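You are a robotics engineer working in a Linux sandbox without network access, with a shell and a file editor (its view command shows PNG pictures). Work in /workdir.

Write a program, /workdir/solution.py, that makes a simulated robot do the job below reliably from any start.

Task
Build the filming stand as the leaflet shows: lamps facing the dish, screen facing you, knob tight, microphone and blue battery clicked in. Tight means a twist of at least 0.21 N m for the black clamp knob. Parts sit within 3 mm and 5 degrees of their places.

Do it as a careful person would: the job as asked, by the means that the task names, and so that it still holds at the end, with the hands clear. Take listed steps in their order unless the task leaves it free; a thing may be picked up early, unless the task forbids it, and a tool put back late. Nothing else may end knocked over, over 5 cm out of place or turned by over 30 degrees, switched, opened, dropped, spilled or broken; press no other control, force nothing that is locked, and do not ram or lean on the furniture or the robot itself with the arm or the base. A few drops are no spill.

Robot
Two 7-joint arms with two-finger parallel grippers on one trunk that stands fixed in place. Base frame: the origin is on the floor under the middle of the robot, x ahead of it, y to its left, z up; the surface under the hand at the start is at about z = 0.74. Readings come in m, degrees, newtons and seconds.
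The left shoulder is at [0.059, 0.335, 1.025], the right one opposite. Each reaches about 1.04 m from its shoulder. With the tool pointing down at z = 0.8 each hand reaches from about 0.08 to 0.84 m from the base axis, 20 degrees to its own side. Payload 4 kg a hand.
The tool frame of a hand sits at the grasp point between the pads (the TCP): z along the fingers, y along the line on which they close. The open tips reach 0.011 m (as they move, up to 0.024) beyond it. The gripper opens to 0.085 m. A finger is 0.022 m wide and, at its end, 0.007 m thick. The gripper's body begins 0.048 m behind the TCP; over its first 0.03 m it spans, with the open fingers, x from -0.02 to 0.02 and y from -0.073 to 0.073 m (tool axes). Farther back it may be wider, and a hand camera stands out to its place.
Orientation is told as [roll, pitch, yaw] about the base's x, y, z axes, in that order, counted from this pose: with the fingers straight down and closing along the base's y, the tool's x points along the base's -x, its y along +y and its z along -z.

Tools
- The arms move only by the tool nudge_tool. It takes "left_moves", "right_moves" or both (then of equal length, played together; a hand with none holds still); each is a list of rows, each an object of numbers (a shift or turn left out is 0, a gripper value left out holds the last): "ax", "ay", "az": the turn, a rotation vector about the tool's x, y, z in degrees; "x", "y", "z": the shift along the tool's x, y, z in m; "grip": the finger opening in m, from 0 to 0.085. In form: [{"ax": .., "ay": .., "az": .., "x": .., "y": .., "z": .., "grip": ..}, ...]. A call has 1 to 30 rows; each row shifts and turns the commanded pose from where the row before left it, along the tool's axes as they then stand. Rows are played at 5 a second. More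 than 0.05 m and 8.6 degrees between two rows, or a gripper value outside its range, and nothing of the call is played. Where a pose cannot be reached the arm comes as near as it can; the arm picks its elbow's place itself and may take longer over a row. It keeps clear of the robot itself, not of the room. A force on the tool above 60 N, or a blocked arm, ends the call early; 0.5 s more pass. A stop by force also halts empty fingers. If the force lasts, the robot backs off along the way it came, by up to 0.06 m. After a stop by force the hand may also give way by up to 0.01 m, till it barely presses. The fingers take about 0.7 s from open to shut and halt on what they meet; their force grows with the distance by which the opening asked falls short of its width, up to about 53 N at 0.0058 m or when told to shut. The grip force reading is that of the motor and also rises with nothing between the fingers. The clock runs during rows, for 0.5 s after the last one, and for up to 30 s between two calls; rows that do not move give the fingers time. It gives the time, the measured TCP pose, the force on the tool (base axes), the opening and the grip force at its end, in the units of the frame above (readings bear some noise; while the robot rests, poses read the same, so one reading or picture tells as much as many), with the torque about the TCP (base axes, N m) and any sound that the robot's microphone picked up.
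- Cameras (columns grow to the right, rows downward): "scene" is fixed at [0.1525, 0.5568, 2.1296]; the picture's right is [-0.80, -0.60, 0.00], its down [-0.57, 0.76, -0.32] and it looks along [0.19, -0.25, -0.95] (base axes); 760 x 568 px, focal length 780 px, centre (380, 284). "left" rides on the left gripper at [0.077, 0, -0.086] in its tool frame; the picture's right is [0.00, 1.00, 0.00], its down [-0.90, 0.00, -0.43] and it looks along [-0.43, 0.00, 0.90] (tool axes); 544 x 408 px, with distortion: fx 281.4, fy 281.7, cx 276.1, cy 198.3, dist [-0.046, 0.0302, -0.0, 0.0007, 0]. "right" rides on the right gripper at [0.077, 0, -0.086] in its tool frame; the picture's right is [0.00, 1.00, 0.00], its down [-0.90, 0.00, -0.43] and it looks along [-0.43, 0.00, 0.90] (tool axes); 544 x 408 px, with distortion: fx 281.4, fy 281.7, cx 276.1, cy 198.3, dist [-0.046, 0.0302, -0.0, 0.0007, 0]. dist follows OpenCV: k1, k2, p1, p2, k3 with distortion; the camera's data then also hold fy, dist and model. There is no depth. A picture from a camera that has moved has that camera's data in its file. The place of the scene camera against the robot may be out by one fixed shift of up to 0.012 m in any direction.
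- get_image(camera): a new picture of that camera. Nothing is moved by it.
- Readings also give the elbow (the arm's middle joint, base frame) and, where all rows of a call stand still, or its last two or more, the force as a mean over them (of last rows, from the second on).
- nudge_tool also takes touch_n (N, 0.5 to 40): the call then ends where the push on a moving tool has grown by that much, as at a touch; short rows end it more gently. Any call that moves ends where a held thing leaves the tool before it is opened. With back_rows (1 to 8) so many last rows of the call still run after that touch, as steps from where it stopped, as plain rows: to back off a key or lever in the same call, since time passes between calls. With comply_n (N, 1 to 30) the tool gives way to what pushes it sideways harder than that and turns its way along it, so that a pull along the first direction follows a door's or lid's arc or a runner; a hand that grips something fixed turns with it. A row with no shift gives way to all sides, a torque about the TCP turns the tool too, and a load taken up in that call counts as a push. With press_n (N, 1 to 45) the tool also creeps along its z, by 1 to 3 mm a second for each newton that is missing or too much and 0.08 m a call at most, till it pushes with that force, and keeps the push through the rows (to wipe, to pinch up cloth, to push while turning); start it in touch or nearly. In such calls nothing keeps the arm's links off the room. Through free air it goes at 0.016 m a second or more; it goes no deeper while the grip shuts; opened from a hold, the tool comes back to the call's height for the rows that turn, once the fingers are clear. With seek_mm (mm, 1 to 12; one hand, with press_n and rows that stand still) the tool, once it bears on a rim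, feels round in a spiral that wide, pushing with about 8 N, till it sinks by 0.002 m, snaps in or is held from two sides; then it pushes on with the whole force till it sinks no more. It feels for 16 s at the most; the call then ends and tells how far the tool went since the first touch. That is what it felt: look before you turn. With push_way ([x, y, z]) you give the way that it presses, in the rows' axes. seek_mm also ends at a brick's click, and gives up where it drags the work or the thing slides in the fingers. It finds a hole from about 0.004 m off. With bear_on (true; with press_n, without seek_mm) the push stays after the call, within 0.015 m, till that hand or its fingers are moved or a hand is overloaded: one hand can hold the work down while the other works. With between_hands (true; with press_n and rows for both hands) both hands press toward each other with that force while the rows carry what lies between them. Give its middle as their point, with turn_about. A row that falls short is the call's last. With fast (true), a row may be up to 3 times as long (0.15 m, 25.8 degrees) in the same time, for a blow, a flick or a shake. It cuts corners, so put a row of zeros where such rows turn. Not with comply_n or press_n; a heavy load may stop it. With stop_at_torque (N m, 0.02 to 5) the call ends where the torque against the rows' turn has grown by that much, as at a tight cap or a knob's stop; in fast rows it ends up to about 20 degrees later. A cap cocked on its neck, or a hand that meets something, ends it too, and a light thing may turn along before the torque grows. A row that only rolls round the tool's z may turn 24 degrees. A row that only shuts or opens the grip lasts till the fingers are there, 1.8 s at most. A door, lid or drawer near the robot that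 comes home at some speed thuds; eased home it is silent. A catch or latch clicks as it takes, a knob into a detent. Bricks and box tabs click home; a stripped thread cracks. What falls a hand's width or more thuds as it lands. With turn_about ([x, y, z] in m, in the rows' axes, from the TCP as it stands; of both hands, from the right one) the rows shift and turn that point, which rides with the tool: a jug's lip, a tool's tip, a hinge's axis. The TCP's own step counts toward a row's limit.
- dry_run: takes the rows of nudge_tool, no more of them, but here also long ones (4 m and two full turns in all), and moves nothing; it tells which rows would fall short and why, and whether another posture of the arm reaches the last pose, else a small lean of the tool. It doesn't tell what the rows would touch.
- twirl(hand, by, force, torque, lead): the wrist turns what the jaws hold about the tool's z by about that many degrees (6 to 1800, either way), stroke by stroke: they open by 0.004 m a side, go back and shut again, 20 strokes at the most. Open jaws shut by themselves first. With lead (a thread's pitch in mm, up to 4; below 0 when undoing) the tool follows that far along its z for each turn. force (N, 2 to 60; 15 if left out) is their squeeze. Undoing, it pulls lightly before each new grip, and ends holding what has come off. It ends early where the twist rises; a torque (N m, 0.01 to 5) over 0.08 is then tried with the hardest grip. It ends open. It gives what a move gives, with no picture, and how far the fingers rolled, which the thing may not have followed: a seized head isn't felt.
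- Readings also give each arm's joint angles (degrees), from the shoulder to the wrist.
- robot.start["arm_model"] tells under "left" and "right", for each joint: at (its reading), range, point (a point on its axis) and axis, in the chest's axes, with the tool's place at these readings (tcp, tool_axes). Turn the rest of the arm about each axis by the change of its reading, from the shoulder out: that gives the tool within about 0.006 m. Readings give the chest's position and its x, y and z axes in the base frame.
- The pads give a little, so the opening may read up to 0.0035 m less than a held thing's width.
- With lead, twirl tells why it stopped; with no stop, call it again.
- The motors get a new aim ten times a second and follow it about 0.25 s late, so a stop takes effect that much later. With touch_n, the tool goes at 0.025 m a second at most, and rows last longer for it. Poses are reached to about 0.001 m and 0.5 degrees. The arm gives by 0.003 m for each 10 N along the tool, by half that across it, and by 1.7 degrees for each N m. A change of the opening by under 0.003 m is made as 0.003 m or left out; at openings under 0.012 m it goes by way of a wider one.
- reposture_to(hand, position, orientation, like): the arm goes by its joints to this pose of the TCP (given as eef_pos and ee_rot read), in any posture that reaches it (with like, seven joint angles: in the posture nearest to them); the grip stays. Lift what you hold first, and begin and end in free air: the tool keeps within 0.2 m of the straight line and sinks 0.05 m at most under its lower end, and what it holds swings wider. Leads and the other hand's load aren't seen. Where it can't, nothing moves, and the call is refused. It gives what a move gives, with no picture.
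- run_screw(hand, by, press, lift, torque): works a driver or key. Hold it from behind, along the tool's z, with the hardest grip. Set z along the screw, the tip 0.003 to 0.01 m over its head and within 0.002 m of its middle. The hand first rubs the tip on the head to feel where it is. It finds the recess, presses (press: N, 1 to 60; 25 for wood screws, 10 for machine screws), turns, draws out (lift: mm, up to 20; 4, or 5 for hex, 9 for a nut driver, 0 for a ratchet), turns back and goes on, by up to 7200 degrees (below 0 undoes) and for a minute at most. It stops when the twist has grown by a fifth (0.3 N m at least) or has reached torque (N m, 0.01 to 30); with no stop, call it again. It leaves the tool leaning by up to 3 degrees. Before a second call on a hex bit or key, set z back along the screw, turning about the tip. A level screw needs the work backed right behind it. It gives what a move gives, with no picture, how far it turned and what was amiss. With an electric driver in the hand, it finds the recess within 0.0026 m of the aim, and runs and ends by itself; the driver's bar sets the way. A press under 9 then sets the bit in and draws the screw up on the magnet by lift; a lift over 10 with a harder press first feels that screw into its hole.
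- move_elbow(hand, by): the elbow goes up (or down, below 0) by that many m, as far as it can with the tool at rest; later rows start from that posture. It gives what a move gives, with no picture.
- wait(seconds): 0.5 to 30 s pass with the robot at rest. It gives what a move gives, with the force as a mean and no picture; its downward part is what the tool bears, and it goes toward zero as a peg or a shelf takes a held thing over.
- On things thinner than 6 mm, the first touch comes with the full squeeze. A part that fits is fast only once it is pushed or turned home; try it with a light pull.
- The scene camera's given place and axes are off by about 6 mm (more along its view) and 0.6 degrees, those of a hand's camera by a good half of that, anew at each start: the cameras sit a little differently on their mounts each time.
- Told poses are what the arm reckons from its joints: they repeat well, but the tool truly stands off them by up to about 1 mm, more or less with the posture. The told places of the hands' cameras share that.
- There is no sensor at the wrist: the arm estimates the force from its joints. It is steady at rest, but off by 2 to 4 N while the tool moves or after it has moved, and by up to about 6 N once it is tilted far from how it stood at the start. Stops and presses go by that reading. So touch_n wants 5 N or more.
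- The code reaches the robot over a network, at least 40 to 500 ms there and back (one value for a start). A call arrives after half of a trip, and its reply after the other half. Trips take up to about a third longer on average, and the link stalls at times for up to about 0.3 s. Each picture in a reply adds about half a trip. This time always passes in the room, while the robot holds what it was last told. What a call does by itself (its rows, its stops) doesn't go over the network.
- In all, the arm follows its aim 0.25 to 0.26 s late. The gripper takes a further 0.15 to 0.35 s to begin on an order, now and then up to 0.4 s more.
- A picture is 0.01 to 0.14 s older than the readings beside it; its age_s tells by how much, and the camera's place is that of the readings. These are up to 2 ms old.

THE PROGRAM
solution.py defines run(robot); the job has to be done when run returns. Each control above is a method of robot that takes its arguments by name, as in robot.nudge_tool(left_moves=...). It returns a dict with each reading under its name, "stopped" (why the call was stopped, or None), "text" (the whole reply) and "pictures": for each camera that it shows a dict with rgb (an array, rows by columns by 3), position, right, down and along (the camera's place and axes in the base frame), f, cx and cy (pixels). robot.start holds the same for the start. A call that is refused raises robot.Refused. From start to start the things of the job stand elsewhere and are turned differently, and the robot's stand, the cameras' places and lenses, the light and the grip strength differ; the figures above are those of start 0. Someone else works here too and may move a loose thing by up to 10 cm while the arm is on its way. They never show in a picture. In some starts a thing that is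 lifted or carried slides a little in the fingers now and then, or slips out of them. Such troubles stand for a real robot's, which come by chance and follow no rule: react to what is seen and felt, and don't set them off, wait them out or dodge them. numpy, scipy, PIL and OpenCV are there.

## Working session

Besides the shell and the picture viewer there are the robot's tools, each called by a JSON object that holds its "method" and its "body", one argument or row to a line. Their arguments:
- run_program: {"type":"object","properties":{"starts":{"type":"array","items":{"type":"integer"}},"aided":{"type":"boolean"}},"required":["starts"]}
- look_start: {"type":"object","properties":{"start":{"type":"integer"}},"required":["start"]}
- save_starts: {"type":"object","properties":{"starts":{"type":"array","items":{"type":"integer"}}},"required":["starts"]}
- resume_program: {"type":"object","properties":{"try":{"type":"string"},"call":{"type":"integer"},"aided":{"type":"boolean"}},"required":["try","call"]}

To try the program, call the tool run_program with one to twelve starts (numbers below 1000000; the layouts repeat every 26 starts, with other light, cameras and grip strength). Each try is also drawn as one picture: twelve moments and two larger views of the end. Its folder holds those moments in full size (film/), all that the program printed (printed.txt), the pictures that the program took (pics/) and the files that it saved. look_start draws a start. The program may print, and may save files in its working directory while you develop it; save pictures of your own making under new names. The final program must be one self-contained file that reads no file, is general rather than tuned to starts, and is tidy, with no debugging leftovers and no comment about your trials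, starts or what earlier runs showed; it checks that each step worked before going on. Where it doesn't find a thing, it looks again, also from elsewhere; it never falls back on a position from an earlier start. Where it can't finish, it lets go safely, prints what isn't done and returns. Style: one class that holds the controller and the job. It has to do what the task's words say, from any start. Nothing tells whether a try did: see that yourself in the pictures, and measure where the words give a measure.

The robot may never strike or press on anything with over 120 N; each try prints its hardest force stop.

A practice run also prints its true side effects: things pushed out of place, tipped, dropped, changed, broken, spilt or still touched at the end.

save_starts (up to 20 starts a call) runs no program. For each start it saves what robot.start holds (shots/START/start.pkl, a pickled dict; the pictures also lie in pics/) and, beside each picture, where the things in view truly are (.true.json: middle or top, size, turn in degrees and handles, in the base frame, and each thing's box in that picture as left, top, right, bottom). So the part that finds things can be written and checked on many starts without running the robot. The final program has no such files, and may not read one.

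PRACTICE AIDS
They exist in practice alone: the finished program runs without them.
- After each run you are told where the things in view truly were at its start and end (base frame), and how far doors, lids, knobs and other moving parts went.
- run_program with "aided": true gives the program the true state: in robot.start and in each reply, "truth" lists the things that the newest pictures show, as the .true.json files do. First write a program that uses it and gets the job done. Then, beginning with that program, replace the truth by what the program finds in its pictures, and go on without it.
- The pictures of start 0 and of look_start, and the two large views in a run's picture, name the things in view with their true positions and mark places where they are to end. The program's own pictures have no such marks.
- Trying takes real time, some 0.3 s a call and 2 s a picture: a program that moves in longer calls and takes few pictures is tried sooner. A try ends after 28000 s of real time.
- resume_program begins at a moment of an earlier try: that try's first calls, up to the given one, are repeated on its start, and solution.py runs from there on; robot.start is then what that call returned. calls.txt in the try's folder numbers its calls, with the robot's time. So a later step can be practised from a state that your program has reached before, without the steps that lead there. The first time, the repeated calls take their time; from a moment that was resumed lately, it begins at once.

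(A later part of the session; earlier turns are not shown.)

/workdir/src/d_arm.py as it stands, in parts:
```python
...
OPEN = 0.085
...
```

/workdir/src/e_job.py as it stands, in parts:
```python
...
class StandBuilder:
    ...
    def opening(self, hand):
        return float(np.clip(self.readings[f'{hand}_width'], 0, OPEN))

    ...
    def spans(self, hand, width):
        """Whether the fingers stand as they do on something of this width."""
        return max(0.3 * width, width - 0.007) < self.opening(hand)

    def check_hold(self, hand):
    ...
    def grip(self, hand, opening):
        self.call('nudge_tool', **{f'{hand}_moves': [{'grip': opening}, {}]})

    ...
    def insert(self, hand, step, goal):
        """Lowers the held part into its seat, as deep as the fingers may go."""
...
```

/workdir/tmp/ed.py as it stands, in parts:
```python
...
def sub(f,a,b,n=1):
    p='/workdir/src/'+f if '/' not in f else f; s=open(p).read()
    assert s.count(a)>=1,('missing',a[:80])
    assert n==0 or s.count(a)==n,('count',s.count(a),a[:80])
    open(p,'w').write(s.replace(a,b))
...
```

```bash
cd /workdir && sed -n 740,1060p src/e_job.py; cat src/b_parts.py
```

```text
        for hand in HANDS:
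            self.rise(hand, 0.05)

    def seat_of(self, step):
        return self.built[step.host].pose @ step.seat

    def height_over_seat(self, part, step):
        """How far the part stands above its seat; infinite if it isn't in line with it."""
        local = inverse(self.seat_of(step)) @ nearest_alike(part.shape, part.pose, self.seat_of(step))
        return local[2, 3] if np.linalg.norm(local[:2, 3]) < 0.005 and angle_of(local) < 9 else np.inf

    def parts_for(self, step):
        """The loose parts of the step's kind; only the one at the seat, if one has been left there."""
        parts = [part for part in self.parts if part.kind == step.kind and self.is_loose(part)]
        shape, seat = SHAPES[step.kind], self.seat_of(step)
        there = [part for part in parts if part.pose is not None and box_gaps(shape.hull, part.pose, placed(shape.hull, seat))[0] < 0.01]
        return there[:1] or parts

    def plan_step(self, step, detours=3):
        """The loose part that is the easiest to bring to the step's seat, and the plan; clears the way if need be."""
        parts = self.parts_for(step)
        goals = self.seat_of(step) @ SHAPES[step.kind].symmetries
        extra, usable = np.zeros(len(goals)), None
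        if step.kind == 'knob':
            poses = grasps_of('knob').pose
            usable = (poses[:, 2, 2] < -0.999) & (np.linalg.norm(poses[:, :2, 3], axis=1) < MM)
        elif step.depth > 0.012:
            goals = np.concatenate([goals, shifted(goals, (step.depth - 0.009) * EZ)])
            extra = np.r_[extra, extra + 1.5]
        planner = functools.partial(self.plan_transfer, goals=goals, extra=extra, usable=usable)
        seen = [part for part in parts if not part.doubtful]
        plans = sorted(((planner(part), part) for part in seen), key=lambda item: item[0].cost if item[0] else np.inf)
        for plan, part in plans:
            if plan and (plan.cost < 12 or detours == 0):
                return part, plan
            relay = detours and self.plan_relay(part, planner, plan.cost - 5 if plan else np.inf)
            if relay:
                self.set_aside(part, relay)
                return self.plan_step(step, detours - 1)
            if plan:
                return part, plan
        for part in seen if detours else ():
            near = [other for other in self.parts if other is not part and other.pose is not None and self.is_loose(other)]
            near.sort(key=lambda other: box_gaps(other.shape.hull, other.pose, placed(part.shape.hull, part.pose), 0.1)[0])
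            for other in near[:3]:
                if planner(part, without=[other]) or self.plan_transfer(part, *self.spare_places(part), without=[other]):
                    self.set_aside(other)
                    return self.plan_step(step, detours - 1)
        for part in parts:
            part.doubtful = True
        raise RuntimeError(f'there is no way to take a {step.kind} to its place')

    def plan_relay(self, part, planner, most):
        """A plan that lays the part down where the planner then finds a cheaper way for it, or None."""
        goals, extra = self.spare_places(part, 600)
        was, best = part.pose, None
        for goal in best_distinct(part.shape, goals, -extra, 0.08, 12):
            first = self.plan_transfer(part, goal[None], 0)
            part.pose = goal
            then = first and planner(part)
            part.pose = was
            if then and first.cost + then.cost < most:
                best, most = first, first.cost + then.cost
            if most < 9:
                break
        return best

    def hover_pose(self, hand, step, goal):
        """A tool pose over the seat from which the camera sees the host past the held part."""
        part, host = self.held[hand], self.built[step.host]
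        obstacles, body = joined(self.scenery(part)), self.body(hand)
        above = cleared(body, goal @ part.grasp.pose, obstacles, step.depth + 0.015)
        back = unit(-above[:3, 0] * (1, 1, 0))
        mouth = apply(host.pose, host.shape.points)
        mouth = mouth[np.argsort(np.linalg.norm(mouth - apply(self.seat_of(step), step.depth * EZ), axis=1))[:80]]
        best, least = above, np.inf
        for shift, lift in itertools.product((0, 0.015, 0.03, 0.045), (0, 0.02)):
            tool = shifted(above, shift * back + lift * EZ)
            screens = placed(joined([placed(part.shape.hull, inverse(part.grasp.pose)), finger_boxes(part.grasp.width)]), tool)
            cost = boxes_hide(screens, apply(tool, MOUNT[:3, 3]), mouth).mean() + 6 * (shift + lift)
            if cost < least and box_gaps(body, tool, obstacles)[0] > 0.012 and strain(self.arms[hand], tool) < strain(self.arms[hand], above) + 1:
                best, least = tool, cost
        return best

    def look_across(self, hand, step):
        """A list with the other hand's view of the held part, shifted so that it shows the host where that is thought to be."""
        other, host = OTHER[hand], self.built[step.host]
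        mouth = apply(step.seat, (step.depth + 0.004) * EZ)
        across = unit(self.tools[hand][:3, 1] * (1, 1, 0))
        sight = across * np.sign(across @ (0.6, SIDE[hand], 0)) - 0.8 * EZ
        views = self.look_at(other, apply(host.pose, mouth), 0.22, sight)
        self.rest(other)
        for view in views:
            found = refitted(host.shape, host.pose, [view], self.known(host), spreads(0.05, 0.05, 1.5, 0.5), 0.002, SLIDING)
            if found.edges > 0.3:
                view.camera = shifted(view.camera, apply(host.pose, mouth) - apply(found.pose, mouth))
        return views

    def aim(self, hand, step, goal, both):
        """Looks at the held part and at its host, with one camera or both; returns the part's seat as it now shows."""
        view = self.look(hand)
        self.see_stand(view, step.host)
        self.see_held(hand, [view, *(self.look_across(hand, step) if both else [])])
        return nearest_alike(self.held[hand].shape, self.seat_of(step), goal)

    def insert(self, hand, step, goal):
        """Lowers the held part into its seat, as deep as the fingers may go."""
        part = self.held[hand]
        for _ in range(3):
            self.travel(hand, self.hover_pose(hand, step, goal))
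            goal = self.aim(hand, step, goal, False)
            tool, up = goal @ part.grasp.pose, self.seat_of(step)[:3, 2]
            self.shift_to(hand, shifted(tool, (self.tools[hand][:3, 3] - tool[:3, 3]) @ up * up))
            if self.feel_to(hand, shifted(tool, (step.depth + 0.006) * up)) > 0.003:
                self.shift_to(hand, shifted(self.tools[hand], 0.005 * up))
            goal = self.aim(hand, step, goal, True)
            tool, up = goal @ part.grasp.pose, self.seat_of(step)[:3, 2]
            heights = np.arange(0, max(step.depth - 0.006, MM), MM)
            widths = np.full(len(heights), part.grasp.width)
            free = np.isfinite(crowding(widths, shifted(tool, heights[:, None] * up), *self.scenery(part)))
            if not free.any() and step.kind != 'knob':
                raise RuntimeError(f'the {part.kind} sits too badly in the hand')
            self.shift_to(hand, shifted(tool, (step.depth + 0.003) * up))
            self.clicked = False
            if self.press_in(hand, step, tool, up, heights[np.argmax(free)]):
                return
            self.rise(hand, 0.015)
        raise RuntimeError(f'the {part.kind} does not go into its seat')

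    def press_in(self, hand, step, tool, up, lowest):
        """Goes down to the lowest height over `tool`, feeling round for the hole if need be; tells whether the part is in."""
        part = self.held[hand]

        def height():
            return (self.tools[hand][:3, 3] - tool[:3, 3]) @ up

        def lower(force):
            aside = apply(part.pose, part.shape.middle) - apply(tool @ inverse(part.grasp.pose), part.shape.middle)
            self.feel_to(hand, shifted(tool, aside + ((lowest or -0.002) - aside @ up) * up), force)

        lower(6)
        if step.depth < 0.01:
            return True
        if height() > max(step.depth - 0.007, lowest + 0.002):
            self.play(hand, [{}], press_n=10, seek_mm=3, push_way=(-up @ self.tools[hand][:3, :3]).tolist())
        if lowest + 0.002 < height() < step.depth - 0.001:
            lower(11)
        if height() > max(0.6 * step.depth, lowest + 0.002):
            return False
        if step.clicks and not lowest:
            self.press_to_click(hand, up)
        return True

    def bear_down(self, hand, up, force):
        """Moves the hand's aim by as much as the arm gives, so that it comes to push with about this force."""
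        tool = self.tools[hand]
        more = (force - up @ self.readings[f'{hand}_wrist_force']) * GIVE * (1 + (up @ tool[:3, 2]) ** 2) / 2
        self.play(hand, rows_along(tool, straight_way(tool, shifted(tool, -more * up), 0.002)) + [{}] * 3)

    def press_to_click(self, hand, up):
        """Pushes ever harder until a click is heard or the hand sinks too far, and eases off."""
        start = self.tools[hand][:3, 3]
        for force in (18, 26, 34, 42, 49, 51):
            if not self.clicked and (start - self.tools[hand][:3, 3]) @ up < 0.007:
                self.bear_down(hand, up, force)
        self.bear_down(hand, up, 3)

    def tighten(self, hand):
        """Screws the knob down until the twist has risen to what is asked."""
        knob = self.held.pop(hand)
        knob.doubtful, start = True, self.tools[hand][2, 3]
        for _ in range(6):
            reply = self.call('twirl', hand=hand, by=1800, force=20, torque=KNOB_TWIST, lead=KNOB_PITCH)
            if reply['stopped']:
                break
        knob.pose = shifted(knob.pose, (self.tools[hand][2, 3] - start) * EZ)
        if 'torque asked' not in str(reply['stopped']):
            raise RuntimeError(f'the knob did not get tight: {reply["stopped"]}')

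    def push_home(self, part, step):
        """Pushes on the part's top with shut fingertips; returns the hand and the part's height over its seat as felt."""
        seat, height = self.seat_of(step), self.height_over_seat(part, step)
        top = apply(nearest_alike(part.shape, part.pose, seat), step.press)
        yaws = heading(seat[:3, 1]) + np.arange(0, 360, 180 if step.kind in ('head', 'camera') else 30)
        yaw, pitch = np.array(list(itertools.product(yaws, (0, -12, 12, -24, 24)))).T
        r = tool_rotation(yaw, pitch)
        tools = pose(r, top - r @ (tip_reach(0) * EZ) - 0.011 * np.sign(-r[:, 2, :1] * (pitch != 0)[:, None]) * r[:, :, 0])
        costs = (pitch / 12) ** 2 + crowding(np.zeros(len(tools)), shifted(tools, -(height + MM) * EZ), *self.scenery(part))
        costs = np.array([costs + strain(self.arms[hand], shifted(tools, 0.02 * EZ)) + 3 * np.linalg.norm(self.tools[hand][:3, 3] - top)
                          + (angle_of(inverse(self.tools[hand]) @ tools) / 150) ** 2 for hand in HANDS])
        for h, k in zip(*np.unravel_index(np.argsort(costs, None)[:min(np.isfinite(costs).sum(), 30)], costs.shape)):
            hand, above = HANDS[h], shifted(tools[k], 0.025 * EZ)
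            if self.route_from_rest(hand, above, hand_boxes(0), joined([*self.scenery(), self.resting_boxes(OTHER[hand])])):
                break
        else:
            raise RuntimeError(f'there is no way to push on the {part.kind}')
        self.rest(OTHER[hand])
        if box_gaps(hand_boxes(0), self.tools[hand], self.obstacles(hand))[0] < 0.01:
            self.rise(hand)
        self.grip(hand, 0)
        self.travel(hand, above)
        self.shift_to(hand, shifted(tools[k], 0.01 * EZ))
        home = shifted(tools[k], -height * EZ)
        self.feel_to(hand, shifted(home, -0.006 * EZ), 10)
        if step.clicks:
            self.press_to_click(hand, EZ)
        elif self.tools[hand][2, 3] > home[2, 3] + 0.0015:
            self.bear_down(hand, EZ, 24)
        felt = self.tools[hand][2, 3] - home[2, 3]
        self.shift_to(hand, shifted(self.tools[hand], 0.045 * EZ), 0.012)
        return hand, felt

    def seated_fit(self, part, step, views):
        """The best pose for a part that stands in its seat, upright or leaning in its play, home or not."""
        others = self.known(part)
        play = np.degrees(MM / step.depth) * (np.ptp(part.shape.corners, axis=0) < 0.025)
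        leans = pose(np.array([turn(EX, a * play[1]) @ turn(EY, b * play[0]) for a in (0, -1, 1) for b in (0, -1, 1)]))
        pivot = pose(position=step.depth / 2 * EZ)
        heights = pose(position=np.arange(0, step.depth + 0.003, 0.003)[:, None, None] * EZ)
        poses = self.seat_of(step) @ pivot @ leans @ inverse(pivot) @ heights
        scores = overall_scores(part.shape, poses.reshape(-1, 4, 4), views, MM).reshape(poses.shape[:2]) - 0.01 * angle_of(leans)
        poses = [poses[k, np.argmax(scores[k])] for k in np.unique([0, np.argmax(scores.max(1))])]
        poses = [fitted(part.shape, t, views, others, spreads(1.5, 2, 0.7, 1), 3, about=t[:3, 3]) for t in poses]
        home, *raised = [judged(part.shape, t, views, others) for t in poses]
        return raised[0] if raised and raised[0].evidence > 1.15 * home.evidence + 5 else home

    def see_seated(self, hand, part, step):
        """Looks at a part that has just been let go of, and returns how far above its seat it stands."""
        if self.opening(hand) < OPEN - 0.005 and box_gaps(hand_boxes(OPEN), self.tools[hand], self.obstacles(hand))[0] > 0.008:
            self.grip(hand, OPEN)
        view = self.look(hand)
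        self.see_stand(view, step.host)
        found = self.seated_fit(part, step, [view])
        if found.edges < 0.4 or found.colours < 0.4:
            found = self.seated_fit(part, step, self.look_round(apply(found.pose, part.shape.middle), 0.24, 3, 35))
        if found.edges < 0.3 or found.colours < 0.3:
            raise RuntimeError(f'the {part.kind} does not show in its seat')
        part.pose, part.doubtful = found.pose, False
        return self.height_over_seat(part, step)

    def fit_part(self, step):
        """One step of the leaflet: fetches the part, puts it in, drives it home and checks it."""
        part = self.parts_for(step)[0]
        height = np.inf if part.doubtful else self.height_over_seat(part, step)
        if step.kind == 'knob' or part.jammed or height > step.depth - 0.004:
            part, plan = self.plan_step(step)
            on_thread = step.kind == 'knob' and height < step.depth - 0.0015
            hand = self.take(part, plan) if on_thread else self.fetch(part, plan)
            if not on_thread:
                self.insert(hand, step, plan.goal)
            if step.kind == 'knob':
                self.tighten(hand)
            else:
                self.let_go(hand)
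            part.doubtful, part.jammed = True, False
            self.rise(hand, 0.04)
            height = self.see_seated(hand, part, step)
        self.finish_part(part, step, height)

    def finish_part(self, part, step, height):
        """Pushes a part home if it stands proud of its seat or hasn't clicked, and notes it as built."""
        if step.kind not in ('dish', 'knob') and np.isfinite(height) and (height > 0.002 or step.clicks and not self.clicked):
            hand, felt = self.push_home(part, step)
            part.doubtful = True
            height = self.see_seated(hand, part, step)
            if abs(felt) < 0.002 and np.isfinite(height):
                part.pose, height = shifted(part.pose, -height * EZ), 0
        if height > (0.005 if step.kind == 'dish' else 0.003):
            part.jammed = not (step.clicks and self.clicked)
            raise RuntimeError(f'the {part.kind} is not home')
        if step.clicks and not self.clicked:
            raise RuntimeError(f'the {part.kind} did not click')
        part.pose = shifted(part.pose, -height * EZ)
        self.built[step.name] = part

    def persist(self, name, action, kind=None):
        """Tries an action a few times, freeing the hands and looking again after each trouble."""
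        self.tried = {hand: [] for hand in HANDS}
        for attempt in range(7):
            try:
                for hand in HANDS if attempt else ():
                    self.free_hand(hand)
                if self.built['base'].doubtful:
                    self.find_base_again()
                for part in self.parts:
                    if part.doubtful and self.is_loose(part) and (part.kind == kind or part.pose is not None):
                        self.find_again(part)
                return action()
            except RuntimeError as trouble:
                print(f'{name}: {trouble}')
        raise RuntimeError(f'gave up on the {name}')

    def build(self):
        self.find_everything()
        try:
            self.persist('base', self.place_base)
        except RuntimeError as trouble:
            print(trouble)
        for step in STEPS:
            if step.name not in self.built:
                self.persist(step.name, functools.partial(self.fit_part, step), step.kind)

    def run(self):
        try:
            self.build()
        except RuntimeError as trouble:
            print(trouble)
        for hand in HANDS:
            try:
                self.free_hand(hand)
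                self.rest(hand)
            except RuntimeError as trouble:
                print(trouble)
        undone = [step.name for step in STEPS if step.name not in self.built]
        if 'base' in self.built and abs(self.base_amiss()) > 20:
            undone.append('turning the screen to the front')
        print('Not done: ' + ', '.join(undone) if undone else 'The filming stand is built.')


def run(robot):
    StandBuilder(robot).run()


# ---------------------------------------------------------------------------------------------
# The kit.  Each shape stands on its origin as it does in the finished stand, its front toward -y.
# ---------------------------------------------------------------------------------------------

def board(paint, width, depth, top, sockets, lathes=()):
    """A plate with sockets given as (x, y, inner width, inner depth, wall, height)."""
    walls = [block(w + 2 * wall, d + 2 * wall, top, height, x, y) for x, y, w, d, wall, height in sockets]
    holes = [block(w, d, top, height + 1, x, y) for x, y, w, d, _, height in sockets]
    return make_shape(paint, [block(width, depth, 0, top)] + walls, holes, lathes, step=4, floor=top)


def brick(paint, width, depth, height):
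    return make_shape(paint, [block(width, depth, 0, height)], step=2 if height < 50 else 3,
                      folds=4 if width == depth else 2, reversible=True)


def easel(width, height):
    """A printed sheet of any colours, with the room that its stand takes up behind it."""
    shape = make_shape('white', [block(width, 4, 0, height)], step=5)
    shape.tones = np.ones_like(shape.tones)
    shape.solids = shape.hull = box_set([as_box(block(width + 4, 100, -2, height, 0, 47.9))])
    return shape


ROUND = 24


SHAPES = {
    'base': board('slate', 244, 200, 13.8, [
        (0, 70, 20.5, 20.5, 4.85, 65), (0, 26, 111.2, 5, 3.8, 29), (-78, 72, 61.2, 9.9, 3.8, 35),
        (78, 72, 57.1, 20.9, 3.8, 35), (-100, -30, 15, 15, 4.75, 40), (100, -30, 15, 15, 4.75, 40)],
        [lathe([(26, 15), (26, 19), (22.45, 19), (22.45, 15)], y=-30)]),
    'grey tray': board('grey', 317.7, 317.7, 10, [
        (-105, 115, 22, 22, 4.8, 35), (-20, 115, 16.2, 16.2, 4.8, 30), (40, 115, 16.2, 16.2, 4.8, 30),
        (115, 115, 58, 22.2, 4.8, 22), (-75, 35, 112, 6, 4.8, 21), (80, 35, 62.2, 11.4, 4.8, 25)]),
    'beige tray': board('beige', 317.7, 317.7, 10, [
        (-100, 110, 50, 6, 4.8, 25), (-10, 110, 50, 6, 4.8, 25), (90, 110, 8, 8, 4.8, 25), (-100, 30, 32, 14, 4.8, 20),
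        (-10, 30, 32, 14, 4.8, 20), (90, 30, 26, 12, 4.8, 20), (90, -40, 27, 27, 4.8, 20)]),
    'leaflet': easel(421, 297),
    'card': brick('white', 110, 4, 80),
    'dish': make_shape('green', lathes=[lathe([(0, 0), (21, 0), (28, 5), (31, 12), (33, 26), (30, 26), (28, 13), (20, 5), (0, 4)],
                                              cores=[(22, 0, 5), (30, 5, 12), (33, 12, 26)])], step=3, folds=ROUND),
    'monitor': make_shape('navy', [block(60, 9, 0, 115)], step=3, patches=[
        patch((0, -4.5, 68.6), (18, 0, 0), (0, 0, 18), 'lime', True), patch((0, -4.5, 20), (5.3, 0, 0), (0, 0, 5.3), 'red', True)]),
    'power bank': brick('white', 56, 20, 85),
    'stalk': brick('steel', 14, 14, 90),
    'head': make_shape('graphite', [block(56, 36, 0, 50)],
                       [block(49.1, 5.1, 4.5, 51, 0, -12.65), block(41, 8, 7, 51, 0, -15), block(31.1, 13, 28, 51, 0, 5),
                        block(15, 15, -1, 20, 0, 3)], patches=[patch((0, -10.1, 28), (22, 0, 0), (0, 0, 20), 'cream')], step=2),
    'diffuser': brick('white', 48, 4, 62),
    'yellow battery': brick('yellow', 30, 12, 40),
    'column': make_shape('steel', [block(20, 20, 0, 170)], lathes=[lathe([(4, 170), (4, 186), (0, 186)], cores=[(4, 170, 186)])], step=3, folds=4),
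    'boom': make_shape('red', [block(34, 77, 0, 32, 0, 54.5), block(21.7, 58.7, 16.5, 31.3, 0, -13.35), block(66, 49.6, 0, 31, 0, -67.5)],
                       [block(57.7, 41.8, 13.2, 33, 0, -67.5), block(29.4, 29.4, -1, 33, 0, -67.5), block(9.8, 9.8, -1, 33, 0, 32.5),
                        block(20.6, 20.6, -1, 24, 0, 32.5), block(6.9, 6.9, 16, 33, 0, 80.3)]),
    'knob': make_shape('charcoal', lathes=[lathe([(0, 0), (9, 0), (9, 6), (15.3, 6), (15.3, 20), (4.25, 20), (4.25, 17)],
                                              cores=[(9, 0, 6), (15.3, 6, 20)])], step=2, folds=ROUND),
    'microphone': make_shape('black', lathes=[lathe(
        [(0, 0), (1.8, 0), (3, 2.8), (3, 14), (8.9, 14), (8.9, 40), (9, 56), (6.9, 59), (0, 60)],
        ['steel'] * 3 + ['black'] * 2 + ['steel'] * 3, cores=[(3, 0, 14), (9, 14, 59)])], step=2, folds=ROUND),
    'camera': make_shape('black', [block(56, 40, 12, 47)], [block(24.8, 11, 25, 48)], [lathe([(0, 0), (12, 0), (12, 12)], cores=[(12, 0, 12)])],
                         [patch((s * 20, s * 12, 47.3), (3.4, 0, 0), (0, 3.4, 0), 'red', True) for s in (-1, 1)], step=2, folds=2),
    'windshield': make_shape('orange', lathes=[lathe(
        [(9.5, 12), (9.5, 0), (16, 0), (16, 24.5), (15, 28.6), (12.2, 32.3), (8, 35), (3.3, 36.3), (0, 36.5)],
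        cores=[(16, 0, 26), (12.5, 26, 32), (7, 32, 35.5)])], step=2, folds=ROUND),
    'blue battery': brick('blue', 24, 10, 34),
}
SHAPES['base'].handles = some(SHAPES['base'].handles, [1, 5, 6])  # it is moved by its square sockets
```

View /workdir/runs/017_start82/film.png

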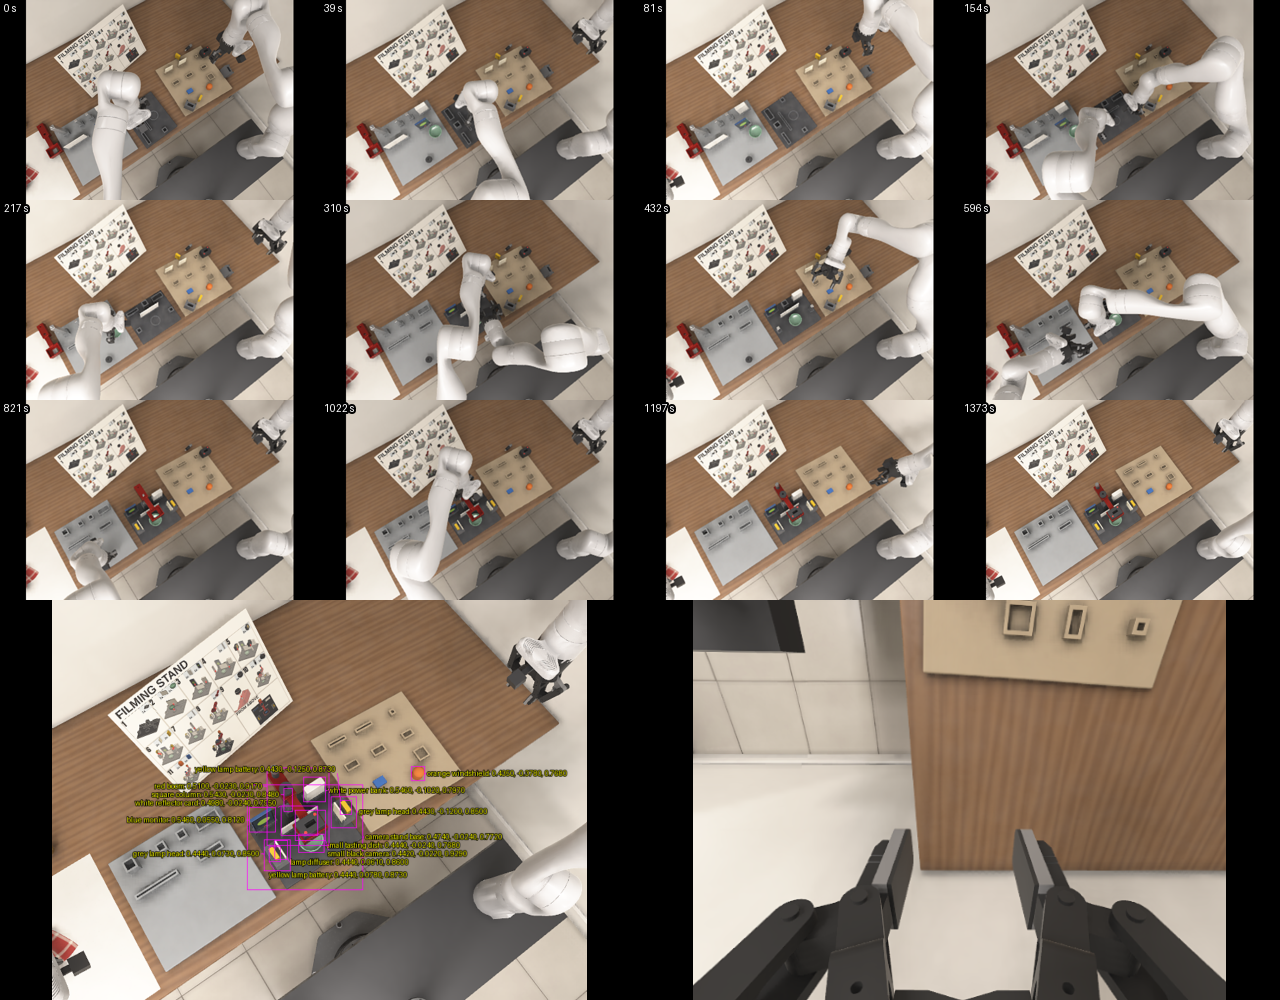

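```bash
cd /workdir && cat harness.py && cat src/d_grasp.py
```

```text
# ===== development harness (never part of the final file) =====
import os, pickle, time, traceback, io, json, warnings
warnings.filterwarnings('ignore')
np.set_printoptions(precision=2, suppress=True, linewidth=200)
_LOG = open('log.txt', 'w', buffering=1); _DEPTH = [0]; _B = [None]; _T0 = time.time(); _print = print; _TROUBLES = []
os.makedirs('ov', exist_ok=True)
def _log(*a): _print(' ' * _DEPTH[0] + ' '.join(str(x) for x in a), file=_LOG)
def print(*a):
    _log('!!', *a); _TROUBLES.append(' '.join(map(str, a)))
def _show(t): return 'None' if t is None else f"{np.round(t[:3,3]*1000,1)}{np.round(Rotation.from_matrix(t[:3,:3]).as_euler('xyz',degrees=True),1)}"
def _diff(a, b):
    d = inverse(a) @ b; return f"{np.round(d[:3,3]*1000,1)}{np.round(np.degrees(rotation_vector(d[:3,:3])),1)}"
def _kind(shape): return next((k for k, v in SHAPES.items() if v is shape), '?')
class _Pickler(pickle.Pickler):
    def persistent_id(self, o): return _kind(o) if isinstance(o, Record) and hasattr(o, 'skin_paints') else None
class _Unpickler(pickle.Unpickler):
    def persistent_load(self, k): return SHAPES[k]
class _Logged:
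    def __init__(s, robot, n): s.r, s.start, s.Refused, s.n, s.truth, s.clock = robot, robot.start, robot.Refused, n, None, 0
    def __getattr__(s, name):
        def call(**k):
            s.n += 1
            try: R = getattr(s.r, name)(**k)
            except s.r.Refused as e:
                _log(f'#{s.n} {name} REFUSED', e); raise
            if name == 'get_image':
                s.truth = R.get('truth'); return R
            h = k.get('hand') or ('left' if 'left_moves' in k else 'right'); rows = k.get(h + '_moves', [])
            opts = {a: (np.round(b, 2).tolist() if isinstance(b, list) else b) for a, b in k.items() if not a.endswith('_moves') and a != 'hand' and b is not False}
            extra = '|'.join(l for l in R['text'].split('\n') if not l.startswith(('left_', 'right_', 'chest', 'clock', 'stopped', 'stops so', 'left joints', 'right joints')))
            s.clock = R['clock']
            _log(f"#{s.n} t={R['clock']:.0f} {name[:5]} {h[0]} n={len(rows)} {opts or ''} p={np.round(np.array(R[h+'_eef_pos'])*1000,1)} r={np.round(R[h+'_ee_rot'])} F={np.array(R[h+'_wrist_force'])} w={R[h+'_width']*1000:.1f} g={R[h+'_grasp_force']:.0f} q={np.round(R[h+'_joint angles']).astype(int)}",
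                 ('STOP ' + R['stopped'][:150]) if R['stopped'] else '', extra[:200])
            return R
        return call
def _brief(x):
    if isinstance(x, Record):
        if hasattr(x, 'name'): return x.name
        if hasattr(x, 'kind'): return x.kind + '@' + _show(x.pose)
        if hasattr(x, 'second'): return f'plan(cost={x.cost:.1f} {x.hand} {_brief(x.grasp)} second={_brief(x.second)})'
        if hasattr(x, 'edgewise') and x.pose.ndim == 2: return f'grasp({_show(x.pose)} w={x.width*1000:.0f} c={x.cost:.1f})'
        if hasattr(x, 'evidence'): return f"found({_show(x.pose)} due={x.due:.0f} e={x.edges:.2f} c={x.colours:.2f} lead={getattr(x,'lead',9):.2f})"
        return '.'
    if isinstance(x, np.ndarray): return _show(x) if x.shape == (4, 4) else str(x.round(3)) if x.size < 8 else f'[{len(x)}]'
    if isinstance(x, (list, tuple)): return '(' + ' '.join(map(_brief, x)) + ')' if len(x) < 4 else f'[{len(x)}]'
    return f'{x:.4f}' if isinstance(x, float) else str(x)[:30]
def _traced(name):
    f = getattr(StandBuilder, name)
    def g(self, *a, **k):
        _log(f'> {name}', *map(_brief, a)); _DEPTH[0] += 1; t = time.process_time()
        try: out = f(self, *a, **k)
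        finally: _DEPTH[0] -= 1
        if out is not None or time.process_time() - t > 3: _log(f'< {name} cpu={time.process_time()-t:.1f}', _brief(out))
        return out
    setattr(StandBuilder, name, g)
for _n in ('find_everything find_furniture find_parts find_in look_closer find_again find_base_again plan_transfer plan_passing reach_round carry_base look_across find_placed check_stand pass_over put_down set_aside '
           'free_hand place_base plan_base insert press_in tighten push_home see_seated unwind inspect').split():
    if hasattr(StandBuilder, _n): _traced(_n)
def _tile(view, shape, t, others, size=300):
    px = project(view, apply(t, shape.corners))[0].clip(0, view.size); c = (px.min(0) + px.max(0)) / 2
    r = min(max((px.max(0) - px.min(0)).max() / 2 * 1.3, 40), 272); z = size / (2 * r); off = c - r
    img = cv2.warpAffine(view.image, np.array([[z, 0, (-off[0] + 0.5) * z - 0.5], [0, z, (-off[1] + 0.5) * z - 0.5]]), (size, size), flags=cv2.INTER_CUBIC).clip(0, 255).astype(np.uint8)
    idx, w = visible_edges(view, shape, t, others); P = apply(t, shape.points[idx]); T = shape.tangents[idx] @ t[:3, :3].T * shape.lengths[idx][:, None] * 0.2
    for p, q in zip(*[(project(view, P + s * T)[0] - off + 0.5) * z - 0.5 for s in (-1, 1)]): cv2.line(img, tuple((p * 16).astype(int)), tuple((q * 16).astype(int)), (0, 255, 0), 1, cv2.LINE_AA, 4)
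    return np.ascontiguousarray(img[::-1, ::-1])
_COUNT = [0]
def _note(tag, shape, t0, found, views, known, **more):
    _COUNT[0] += 1; n = _B[0].robot.n; name = f'ov/{n:04d}_{_COUNT[0]:03d}_{tag}_{_kind(shape).replace(" ","")}'
    _log(f'~ {name[3:]} d={_diff(t0, found.pose)} due={found.due:.0f} e={found.edges:.2f} c={found.colours:.2f}')
    img = np.hstack([_tile(v, shape, found.pose, known) for v in views[:3]]); cv2.putText(img, name[3:], (2, 12), 0, 0.42, (255, 255, 0)); cv2.imwrite(name + '.jpg', img[..., ::-1], [1, 92])
    with open(name + '.pkl', 'wb') as f: _Pickler(f).dump(dict(shape=shape, t=t0, pose=found.pose, views=[v.call for v in views], known=known, **more))
_refitted = refitted
def refitted(shape, t, views, known, *a, **k):
    found = _refitted(shape, t, views, known, *a, **k)
    import sys; _note(sys._getframe(1).f_code.co_name, shape, t, found, views, known, args=a, kw=k); return found
_seated_fit = StandBuilder.seated_fit
def _seated_fit2(self, part, step, views):
    found = _seated_fit(self, part, step, views)
    if views: _note('seated', part.shape, self.seat_of(step), found, views, self.known(part))
    return found
StandBuilder.seated_fit = _seated_fit2
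_view_of = StandBuilder.view_of
def _view_of2(self, hand, picture):
    v = _view_of(self, hand, picture); v.call = f'{self.robot.n:04d}_{hand}'
    with open(f'ov/v{v.call}.pkl', 'wb') as f: pickle.dump(dict(picture=picture, hand=hand, tool=v.tool, blinds=v.blinds, correction=self.corrections[hand], truth=self.robot.truth), f)
    return v
StandBuilder.view_of = _view_of2
_persist = StandBuilder.persist
def _persist2(self, name, *a, **k):
    state = {k: v for k, v in vars(self).items() if k != 'robot'}; state['readings'] = {k: v for k, v in self.readings.items() if k != 'pictures'}
    with open(f'ck_{name.replace(" ", "_")}.pkl', 'wb') as f: _Pickler(f).dump((self.robot.n, state))
    _log(f'===== {name} after call {self.robot.n} t={self.robot.clock:.0f} real={time.time()-_T0:.0f}')
    if name == _STOP: raise KeyboardInterrupt
    out = _persist(self, name, *a, **k)
    return out
StandBuilder.persist = _persist2
def run(robot):
    b = _B[0] = StandBuilder(_Logged(robot, 0) if not _RESUME else _Logged(Record(**{**{k: getattr(robot, k) for k in dir(robot) if not k.startswith('_')}, 'start': pickle.load(open('/workdir/shots/0/start.pkl', 'rb'))}), 0))
    if _RESUME:
        b.robot.n, state = _Unpickler(open(_RESUME, 'rb')).load(); vars(b).update(state); b.find_everything = lambda: None
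    try: b.run()
    except KeyboardInterrupt: pass
    except Exception: _log(traceback.format_exc()); _TROUBLES.append(traceback.format_exc()[-600:])
    with open('ck_end.pkl', 'wb') as f: _Pickler(f).dump((b.robot.n, {k: v for k, v in vars(b).items() if k not in ('robot', 'readings')}))
    _print('\n'.join(t[:600 if 'Traceback' in t or 'File' in t else 110] for t in _TROUBLES[:5] + _TROUBLES[5:][-2:]))
    _print(f'troubles={len(_TROUBLES)} calls={b.robot.n} t={b.robot.clock:.0f} real={time.time()-_T0:.0f} cpu={time.process_time():.0f}')


# ---------------------------------------------------------------------------------------------
# Grasps: tool poses in a part's own frame, with the width across the jaws and a cost.
# ---------------------------------------------------------------------------------------------

ANY_TOOL = Record(middle=np.zeros(3), radius=0.1, symmetries=np.eye(4)[None])  # to tell tool poses apart
STEP_BACK = at(z=-60)  # where a hand waits before it takes a part from the other
PLAY = 0.008  # the least by which the jaws are opened beyond a part's width


def gripping_faces(shape):
    """Opposite faces that the jaws can span: a frame with y across them, and the points where both are solid."""
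    for t, half in zip(shape.handles.poses, shape.handles.halves):
        for a in np.nonzero(half < 0.0405)[0]:
            frame, size = t @ pose(np.roll(np.eye(3), a - 1, 0)), np.roll(half, 1 - a)
            counts = np.clip((size / 0.0008).astype(int), 3, 36)
            x, z = np.meshgrid(*[size[k] * ((np.arange(counts[k]) + 0.5) * 2 / counts[k] - 1) for k in (0, 2)])
            points = np.stack([x.ravel(), 0 * x.ravel(), z.ravel()], 1)
            solid = np.all([boxes_hold(shape.solids, apply(frame, points + side * (size[1] - 0.5 * MM) * EY)) for side in (-1, 1)], 0)
            yield Record(frame=frame, width=2 * size[1], points=points[solid], area=4 * size[0] * size[2] / len(points),
                         band=0.010, least=2.8, beyond=0.003, edgewise=size[1] > 4.5 * size.min())
    if shape.folds == ROUND:
        radius, bottom, top = shape.drums[np.argmax(shape.drums[:, 0]), :3]
        points = grid_between((-2 * MM, 0, bottom + 0.5 * MM), (2 * MM, 0, top), (2 * MM, 1, MM)).reshape(-1, 3)
        for yaw in (0, 90):
            yield Record(frame=at(yaw=yaw), width=2 * radius, points=points, area=3.5 * MM ** 2,
                         band=0.009, least=4.4, beyond=0.009, edgewise=False)
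        if top > 3 * radius:
            length, points = shape.corners[:, 2].max(), grid_between((-MM, 0, -MM), (MM, 0, MM), (MM, 1, MM)).reshape(-1, 3)
            yield Record(frame=pose(turn(EX, 90), length / 2 * EZ), width=length, points=points, area=6 * MM ** 2,
                         band=0.006, least=6, beyond=0.007, edgewise=True)


def face_grasps(face, middle):
    """Rows of tool pose, cost and lever (from the pads' hold to the part's middle) for one pair of faces."""
    for pitch in range(0, 360, 15):
        r = turn(EY, pitch)
        across, along = face.points @ r[:, 0], face.points @ r[:, 2]
        step = max(0.005, np.ptp(across) / 10)
        count = int((np.ptp(across) / 2 + 0.0035) / step)
        for offset in (across.max() + across.min()) / 2 + step * np.arange(-count, count + 1):
            band = np.abs(across - offset) < face.band
            if not band.any():
                continue
            first, extent = along[band].min() - 0.7 * MM, np.ptp(along[band]) + 1.4 * MM
            for depth in np.array([face.least, 6, 8.3, 10.3, 13, 16, 20, 25, 31]) * MM:
                touched = band & (along < first + depth - MM)
                area = touched.sum() * face.area / MM ** 2
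                if depth < extent + face.beyond and area > (20 if extent < 0.005 and face.edgewise else 45):
                    hold = face.points[touched].mean(0)
                    cost = 130 / area + 0.5 * ((hold @ r[:, 0] - offset) / 0.008) ** 2 + 3 * face.edgewise
                    for flip in (0, 180):
                        tool = face.frame @ pose(r @ turn(EZ, flip), r @ (offset, 0, first + depth - tip_reach(face.width)))
                        yield tool, cost, (middle - apply(face.frame, hold)) @ tool[:3, :3]


@functools.cache
def grasps_of(kind):
    """Every way to hold a part in which the hand touches it with the pads alone."""
    shape, columns = SHAPES[kind], []
    for face in gripping_faces(shape):
        rows = list(face_grasps(face, shape.skin.mean(0))) if len(face.points) else []
        if rows:
            poses, costs, levers = map(np.array, zip(*rows))
            free = box_gaps(finger_boxes(face.width + 2 * MM), poses, shape.hull, MM) > 0
            free[free] = box_gaps(joined([link_boxes(face.width), WRIST]), poses[free], shape.hull, 0.006) > 0.005
            count = free.sum()
            columns.append((poses[free], costs[free], levers[free], np.full(count, face.width), np.full(count, face.edgewise)))
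    return Record(**dict(zip(('pose', 'cost', 'lever', 'width', 'edgewise'), map(np.concatenate, zip(*columns)))))


def chosen(grasps, which):
    """One grasp, or some, out of a set."""
    return Record(**{name: values[which] for name, values in vars(grasps).items()})


def crowding(widths, tools, ground, others):
    """What it costs that the hand comes near to things at these tool poses; infinite where it would touch."""
    costs = np.full(len(tools), np.inf)
    for width in np.unique(widths):
        opening = min(width + PLAY, OPEN)
        fingers, body = joined([finger_boxes(width), finger_boxes(opening)]), joined([link_boxes(opening), WRIST])
        index = np.nonzero(widths == width)[0]
        index = index[box_gaps(fingers, tools[index], ground, 2 * MM) > 0.9 * MM]
        gaps = box_gaps(finger_boxes(opening), tools[index], others, 0.007)
        index, gaps = index[gaps > 1.5 * MM], gaps[gaps > 1.5 * MM]
        more = box_gaps(body, tools[index], joined([ground, others]), 0.014)
        costs[index] = np.where(more > 0.004, ((0.007 - gaps) / 0.004) ** 2 + ((0.014 - more) / 0.007) ** 2, np.inf)
    return costs


def is_screened(tools, points, others):
    """Whether something stands between the hand's camera, a little above each tool pose, and each point."""
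    eyes, blocked = apply(tools, MOUNT[None, :3, 3])[:, 0] + 0.02 * EZ, np.zeros(len(tools), bool)
    for first in range(0, len(tools), 1000):
        part = slice(first, first + 1000)
        blocked[part] = boxes_hide(others, eyes[part], points[part] + 0.012 * EZ)
    return blocked


def grasp_options(arms, shape, grasps, poses, ground, others, steepest, easy_tilt):
    """Tool poses for each grasp of a part at each pose, and for each hand what they cost."""
    tools = poses[None] @ grasps.pose[:, None]
    tilts = angle_between(tools[..., :3, 2], -EZ)
    levers = (tools[..., :2, :3] @ grasps.lever[:, None, :, None])[..., 0]
    shared = (tilts / easy_tilt) ** 2 + 0.5 * np.sum(levers ** 2, -1) / 0.04 ** 2
    costs, g_p = {}, np.nonzero(tilts < steepest)
    for hand, arm in arms.items():
        costs[hand] = np.full(tilts.shape, np.inf)
        beyond = np.maximum(-tools[..., 1, 3][g_p] * np.sign(arm.points[1, 1]) - 0.1, 0)
        costs[hand][g_p] = shared[g_p] + strain(arm, tools[g_p]) + (beyond / 0.1) ** 2
    g_p = np.nonzero(np.isfinite(np.min(list(costs.values()), 0)))
    near = crowding(grasps.width[g_p[0]], tools[g_p], ground, others)
    free = np.isfinite(near)
    near[free] += 1.5 * is_screened(tools[g_p][free], apply(poses, shape.middle[None])[g_p[1][free], 0], others)
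    for hand in arms:
        costs[hand][g_p] += near
    return Record(tools=tools, costs=costs)


def best_opening(width, tool, others):
    """The opening that leaves the fingers the most room, both to the part and to its neighbours."""
    openings = np.clip(width + np.array([0.022, 0.016, 0.012, PLAY]), 0.014, OPEN)
    room = [min(box_gaps(hand_boxes(opening), tool, others)[0] + MM, (opening - width) / 2) for opening in openings]
    return float(openings[np.argmax(room)])


def are_alike(tools, tool, degrees=10):
    """Whether tool poses are so near to one that they are not worth trying after it."""
    between = inverse(tool) @ tools
    return (angle_of(between) < degrees) & (np.linalg.norm(between[..., :3, 3], axis=-1) < 0.0012 * degrees)


def opposed(first, second):
    """For two lists of tool poses, whether the hands come from different sides."""
    return first[:, :3, 2] @ second[:, :3, 2].T < 0.3


def apart(first, second):
    """For two lists of tool poses on the base, whether the hands have different sockets and lean away from each other."""
    between = first[:, None, :3, 3] - second[:, :3, 3]
    wrists = between - 0.25 * (first[:, None, :3, 2] - second[:, :3, 2])
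    return (np.linalg.norm(between, axis=-1) > 0.1) & (np.linalg.norm(wrists, axis=-1) > 0.17)


def balanced(first, second):
    """The same, but only where the line between the hands passes near the base's middle, so that they can lift it."""
    a, b = first[:, None, :3, 3] * (1, 1, 0), second[:, :3, 3] * (1, 1, 0)
    return apart(first, second) & (np.linalg.norm(np.cross(a, unit(b - a)), axis=-1) < 0.04)


def grasp_pairs(grasps, first, second, suiting, room):
    """Pairs of grasps, from two lists of costs, that two hands can have on a part with room between them; cheapest first."""
    a, b = [np.argsort(costs)[:min(np.isfinite(costs).sum(), 500)] for costs in (first, second)]
    i, j = np.nonzero(suiting(grasps.pose[a], grasps.pose[b]))
    order = np.argsort(first[a[i]] + second[b[j]])[:40000]
    a, b = a[i[order]], b[j[order]]
    between, gaps = inverse(grasps.pose[a]) @ grasps.pose[b], np.zeros(len(a))
    for widths in np.unique(np.c_[grasps.width[a], grasps.width[b]], axis=0):
        index = np.nonzero((grasps.width[a] == widths[0]) & (grasps.width[b] == widths[1]))[0]
        one, two = [joined([finger_boxes(width), finger_boxes(min(width + 0.014, OPEN))]) for width in widths]
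        index = index[box_gaps(some(two, [0, 1, 4, 5]), between[index], some(one, [0, 1, 4, 5]), 0.005) > 0.004][:1500]
        one, two = [hand_boxes(min(width + 0.014, OPEN)) for width in widths]
        gaps[index] = box_gaps(two, between[index], one, room + 0.008)
    costs = np.where(gaps > room, first[a] + second[b] + ((room + 0.008 - gaps) / 0.006) ** 2, np.inf)
    while np.isfinite(costs).any():
        k = np.argmin(costs)
        yield costs[k], a[k], b[k]
        alike = [are_alike(grasps.pose[side], grasps.pose[side[k]]) for side in (a, b)]
        costs[alike[0] & alike[1]] = np.inf


def loaded_hand(shape, grasp):
    return joined([hand_boxes(grasp.width), placed(shape.hull, inverse(grasp.pose))])


def cleared(body, tool, obstacles, least=0.03):
    """The lowest pose straight above a tool pose at which the body is well clear of the obstacles."""
    tools = shifted(tool, (least + np.arange(0, 0.2, 0.005))[:, None] * EZ)
    free = box_gaps(body, tools, obstacles) > 0.0145
    return tools[np.argmax(free) if free.any() else -1]


def meeting_poses(arms, grasps, shape, obstacles):
    """Poses of a part, low over the table, at which each hand comes to its grasp from its own side; the best first."""
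    r = Rotation.random(1500, 0).as_matrix()
    points = grid_between((0.44, -0.12, 0.9), (0.56, 0.2, 1.11), (0.06, 0.1, 0.07)).reshape(-1, 1, 3)
    poses = pose(r, points - r @ shape.middle).reshape(-1, 4, 4)
    costs = 6 * (poses[:, 2, 3] - TABLE)
    for hand, arm in arms.items():
        tools = poses @ grasps[hand].pose
        costs += strain(arm, tools) + (angle_between(tools[:, :3, 2], (0.4, -np.sign(arm.points[1, 1]), -0.8)) / 30) ** 2
    poses = poses[np.argsort(costs)[:min(np.isfinite(costs).sum(), 600)]]
    for grasp in grasps.values():
        body = joined([loaded_hand(shape, grasp), placed(hand_boxes(OPEN), STEP_BACK)])
        poses = poses[box_gaps(body, poses @ grasp.pose, obstacles, 0.04) > 0.035]
    return best_distinct(Record(middle=shape.middle, radius=0.1, symmetries=np.eye(4)[None]), poses, -np.arange(len(poses)), 0.07, 6)


def base_way(start, target, swing_by, lift, body, fixed, loose):
    """The poses of the way with the most room on which the base, raised by `lift`, turns and gets to a point."""
    yaw, (x, y) = heading(start[:3, 0]), start[:2, 3]
    count = int(abs(swing_by) / 7.5) + 1
    yaws = [yaw] * int(np.linalg.norm(target - (x, y)) / 0.015 + 1) + [yaw + swing_by * (k + 1) / count for k in range(count)]
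    ahead = round((target[0] - x) / 0.01) * 0.01
    low, high = (x + min(ahead, 0) - 0.04, y - 0.054, TABLE), (x + max(ahead, 0) + 0.04, y + 0.054, TABLE)
    places = grid_between(low, high, (0.01, 0.006, 1)).reshape(-1, 3)
    steps = (np.linalg.norm(places[:, None] - places, axis=-1) / 0.02) ** 2
    away = np.sum((places[:, :2] - target) ** 2, 1) / 0.04 ** 2
    totals, trail = np.where(np.linalg.norm(places[:, :2] - (x, y), axis=1) < MM, 0, np.inf), []

    @functools.cache
    def stage(yaw, height):
        frames = pose(turn(EZ, yaw), places + height * EZ)
        hard, soft = box_gaps(body, frames, fixed, 0.014), box_gaps(body, frames, loose, 0.012)
        return frames, 60 * (hard < 2 * MM) + ((0.014 - hard) / 0.008) ** 2 + np.minimum((0.012 - soft) / 0.006, 2.5) ** 2

    for yaw in yaws + yaws[-1:] * 2:
        frames, costs = stage(yaw, lift)
        trail.append((frames, np.argmin(totals + steps, 1)))
        totals = np.min(totals + steps, 1) + costs + 0.1 * away
    totals += 10 * away + 3 * stage(yaw, 0)[1]
    k = np.argmin(totals)
    way = [stage(yaw, 0)[0][k]]
    for frames, before in reversed(trail):
        way.append(frames[k])
        k = before[k]
    return np.array([start, shifted(start, lift * EZ), *way[::-1]])
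```

```bash
cd /workdir && cat tmp/ed.py build.py lg.sh; grep -n "^#52[01] " runs/017_start82/log.txt; grep -n "edgewise" src/*.py | cut -c1-170; sed -n 1,5p runs/017_start82/calls.txt; grep -n "^ *51[4-6]" runs/017_start82/calls.txt | cut -c1-200
```

```text
import re
def sub(f,a,b,n=1):
    p='/workdir/src/'+f if '/' not in f else f; s=open(p).read()
    assert s.count(a)>=1,('missing',a[:80])
    assert n==0 or s.count(a)==n,('count',s.count(a),a[:80])
    open(p,'w').write(s.replace(a,b))
def redef(f,name,text):
    """replace a function/method by name (text includes its def line)"""
    p='/workdir/src/'+f; s=open(p).read()
    m=re.search(r'^( *)(@[^\n]*\n *)?def '+name+r'\(',s,re.M); assert m,name
    ind=len(m.group(1)); rest=s[m.end():]
    e=re.search(r'\n+(?= {0,%d}[^ \n)])'%ind,rest)
    end=m.end()+(e.start() if e else len(rest.rstrip('\n')))
    if not text: 
        open(p,'w').write(s[:m.start()].rstrip('\n')+s[end:]); return
    open(p,'w').write(s[:m.start()]+text.strip('\n')+s[end:])
"""python build.py [final] [resume=ck.pkl] [stop=name]"""
import glob,sys,re
text=''.join(open(f).read() for f in sorted(glob.glob('/workdir/src/*.py')))
o=dict(a.split('=') for a in sys.argv[1:] if '=' in a)
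if 'final' not in sys.argv:
    r=o.get('resume'); r=r and '/workdir/'+r
    text+=f"\n\n_RESUME={r!r}\n_STOP={o.get('stop')!r}\n"+open('/workdir/harness.py').read()
    if r:
        name=r.split('ck_')[-1][:-4].replace('_',' ')
        print([l for l in open(r.rsplit('/',1)[0]+'/log.txt') if l.startswith('===== '+name+' after')])
open('/workdir/solution.py','w').write(text);compile(text,'solution.py','exec');print(len(text.split('\n')),'lines')
#!/bin/bash
# lg.sh run "step" [maxlines] : compact log of one step
awk -v s="===== $2 after" 'index($0,"=====")==1{p=(index($0,s)==1)} p' /workdir/runs/$1/log.txt | sed -E "s/\{'fast': True\}/F/; s/ q=\[[^]]*\]//; s/ +/ /g; s/\[ /[/g; s/\. / /g; s/\.\]/]/g; s/nudge //; s/the force on the tool changed by as much as was asked/touch/; s/'touch_n': /t/; s/ g=[0-9]+//; s/-0\b/0/g; s/ t=[0-9]+//" | cut -c1-${W:-170} | head -${3:-60}
823:#520 t=1183 nudge r n=2  p=[ 433.7 -379.4  775. ] r=[  0.  -0. -90.] F=[1.5 0.  0.3] w=18.5 g=47 q=[-19  36 -16 119  21  26  77]  
824:#521 t=1184 nudge r n=2  p=[ 433.7 -379.2  773.9] r=[  0.  -0. -90.] F=[ 0.8  0.  -0.6] w=48.4 g=0 q=[-19  37 -16 119  21  26  77]  
src/d_grasp.py:22:                         band=0.010, least=2.8, beyond=0.003, edgewise=size[1] > 4.5 * size.min())
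src/d_grasp.py:28:                         band=0.009, least=4.4, beyond=0.009, edgewise=False)
src/d_grasp.py:32:                         band=0.006, least=6, beyond=0.007, edgewise=True)
src/d_grasp.py:50:                if depth < extent + face.beyond and area > (20 if extent < 0.005 and face.edgewise else 45):
src/d_grasp.py:52:                    cost = 130 / area + 0.5 * ((hold @ r[:, 0] - offset) / 0.008) ** 2 + 3 * face.edgewise
src/d_grasp.py:69:            columns.append((poses[free], costs[free], levers[free], np.full(count, face.width), np.full(count, face.edgewise)))
src/d_grasp.py:70:    return Record(**dict(zip(('pose', 'cost', 'lever', 'width', 'edgewise'), map(np.concatenate, zip(*columns)))))
src/e_job.py:552:        self.grip(hand, max(grasp.width - 0.003, 0) if grasp.edgewise else 0)
1 1.8 s nudge_tool
2 1.9 s get_image
3 7.8 s nudge_tool
4 10.2 s move_elbow
5 10.3 s get_image
514:514 1172.9 s nudge_tool
515:515 1173.0 s get_image
516:516 1177.0 s nudge_tool
```

```bash
cd /workdir && cat runs/017_*/log.txt | grep -oE "w=[0-9.]+ g=[0-9-]+" | awk '{split($2,a,"="); split($1,b,"="); if (a[2]>1 && a[2]<38) print int(b[2]/2)*2, int(a[2]/3)*3}' | sort -n | uniq -c | tr '\n' ';'; python - <<'E'
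import sys; sys.path.insert(0,'tmp')
from ed import *
sub('e_job.py',"""        self.grip(hand, max(grasp.width - 0.003, 0) if grasp.edgewise else 0)
""","""        \"\"\"Grips hard, but only gently on foam and on the edges of a thin part.\"\"\"
        squeeze = 0.006 if kind == 'windshield' else 0.003 if grasp.edgewise else OPEN
        self.grip(hand, max(grasp.width - squeeze, 0))
""")
sub('e_job.py',"""        \"\"\"Whether the fingers stand as they do on something of this width.\"\"\"
        return max(0.3 * width, width - 0.007) < self.opening(hand)
""","""        \"\"\"Whether the fingers stand and squeeze as they do on something of this width.\"\"\"
        return max(0.3 * width, width - 0.007) < self.opening(hand) and self.readings[f'{hand}_grasp_force'] > 3
""")
E
python build.py resume=runs/017_start82/ck_windshield.pkl
```

```text
      4 0 30;      5 0 33;      2 4 36;      1 18 36;['===== windshield after call 515 t=1173 real=1533\n']
2772 lines
```

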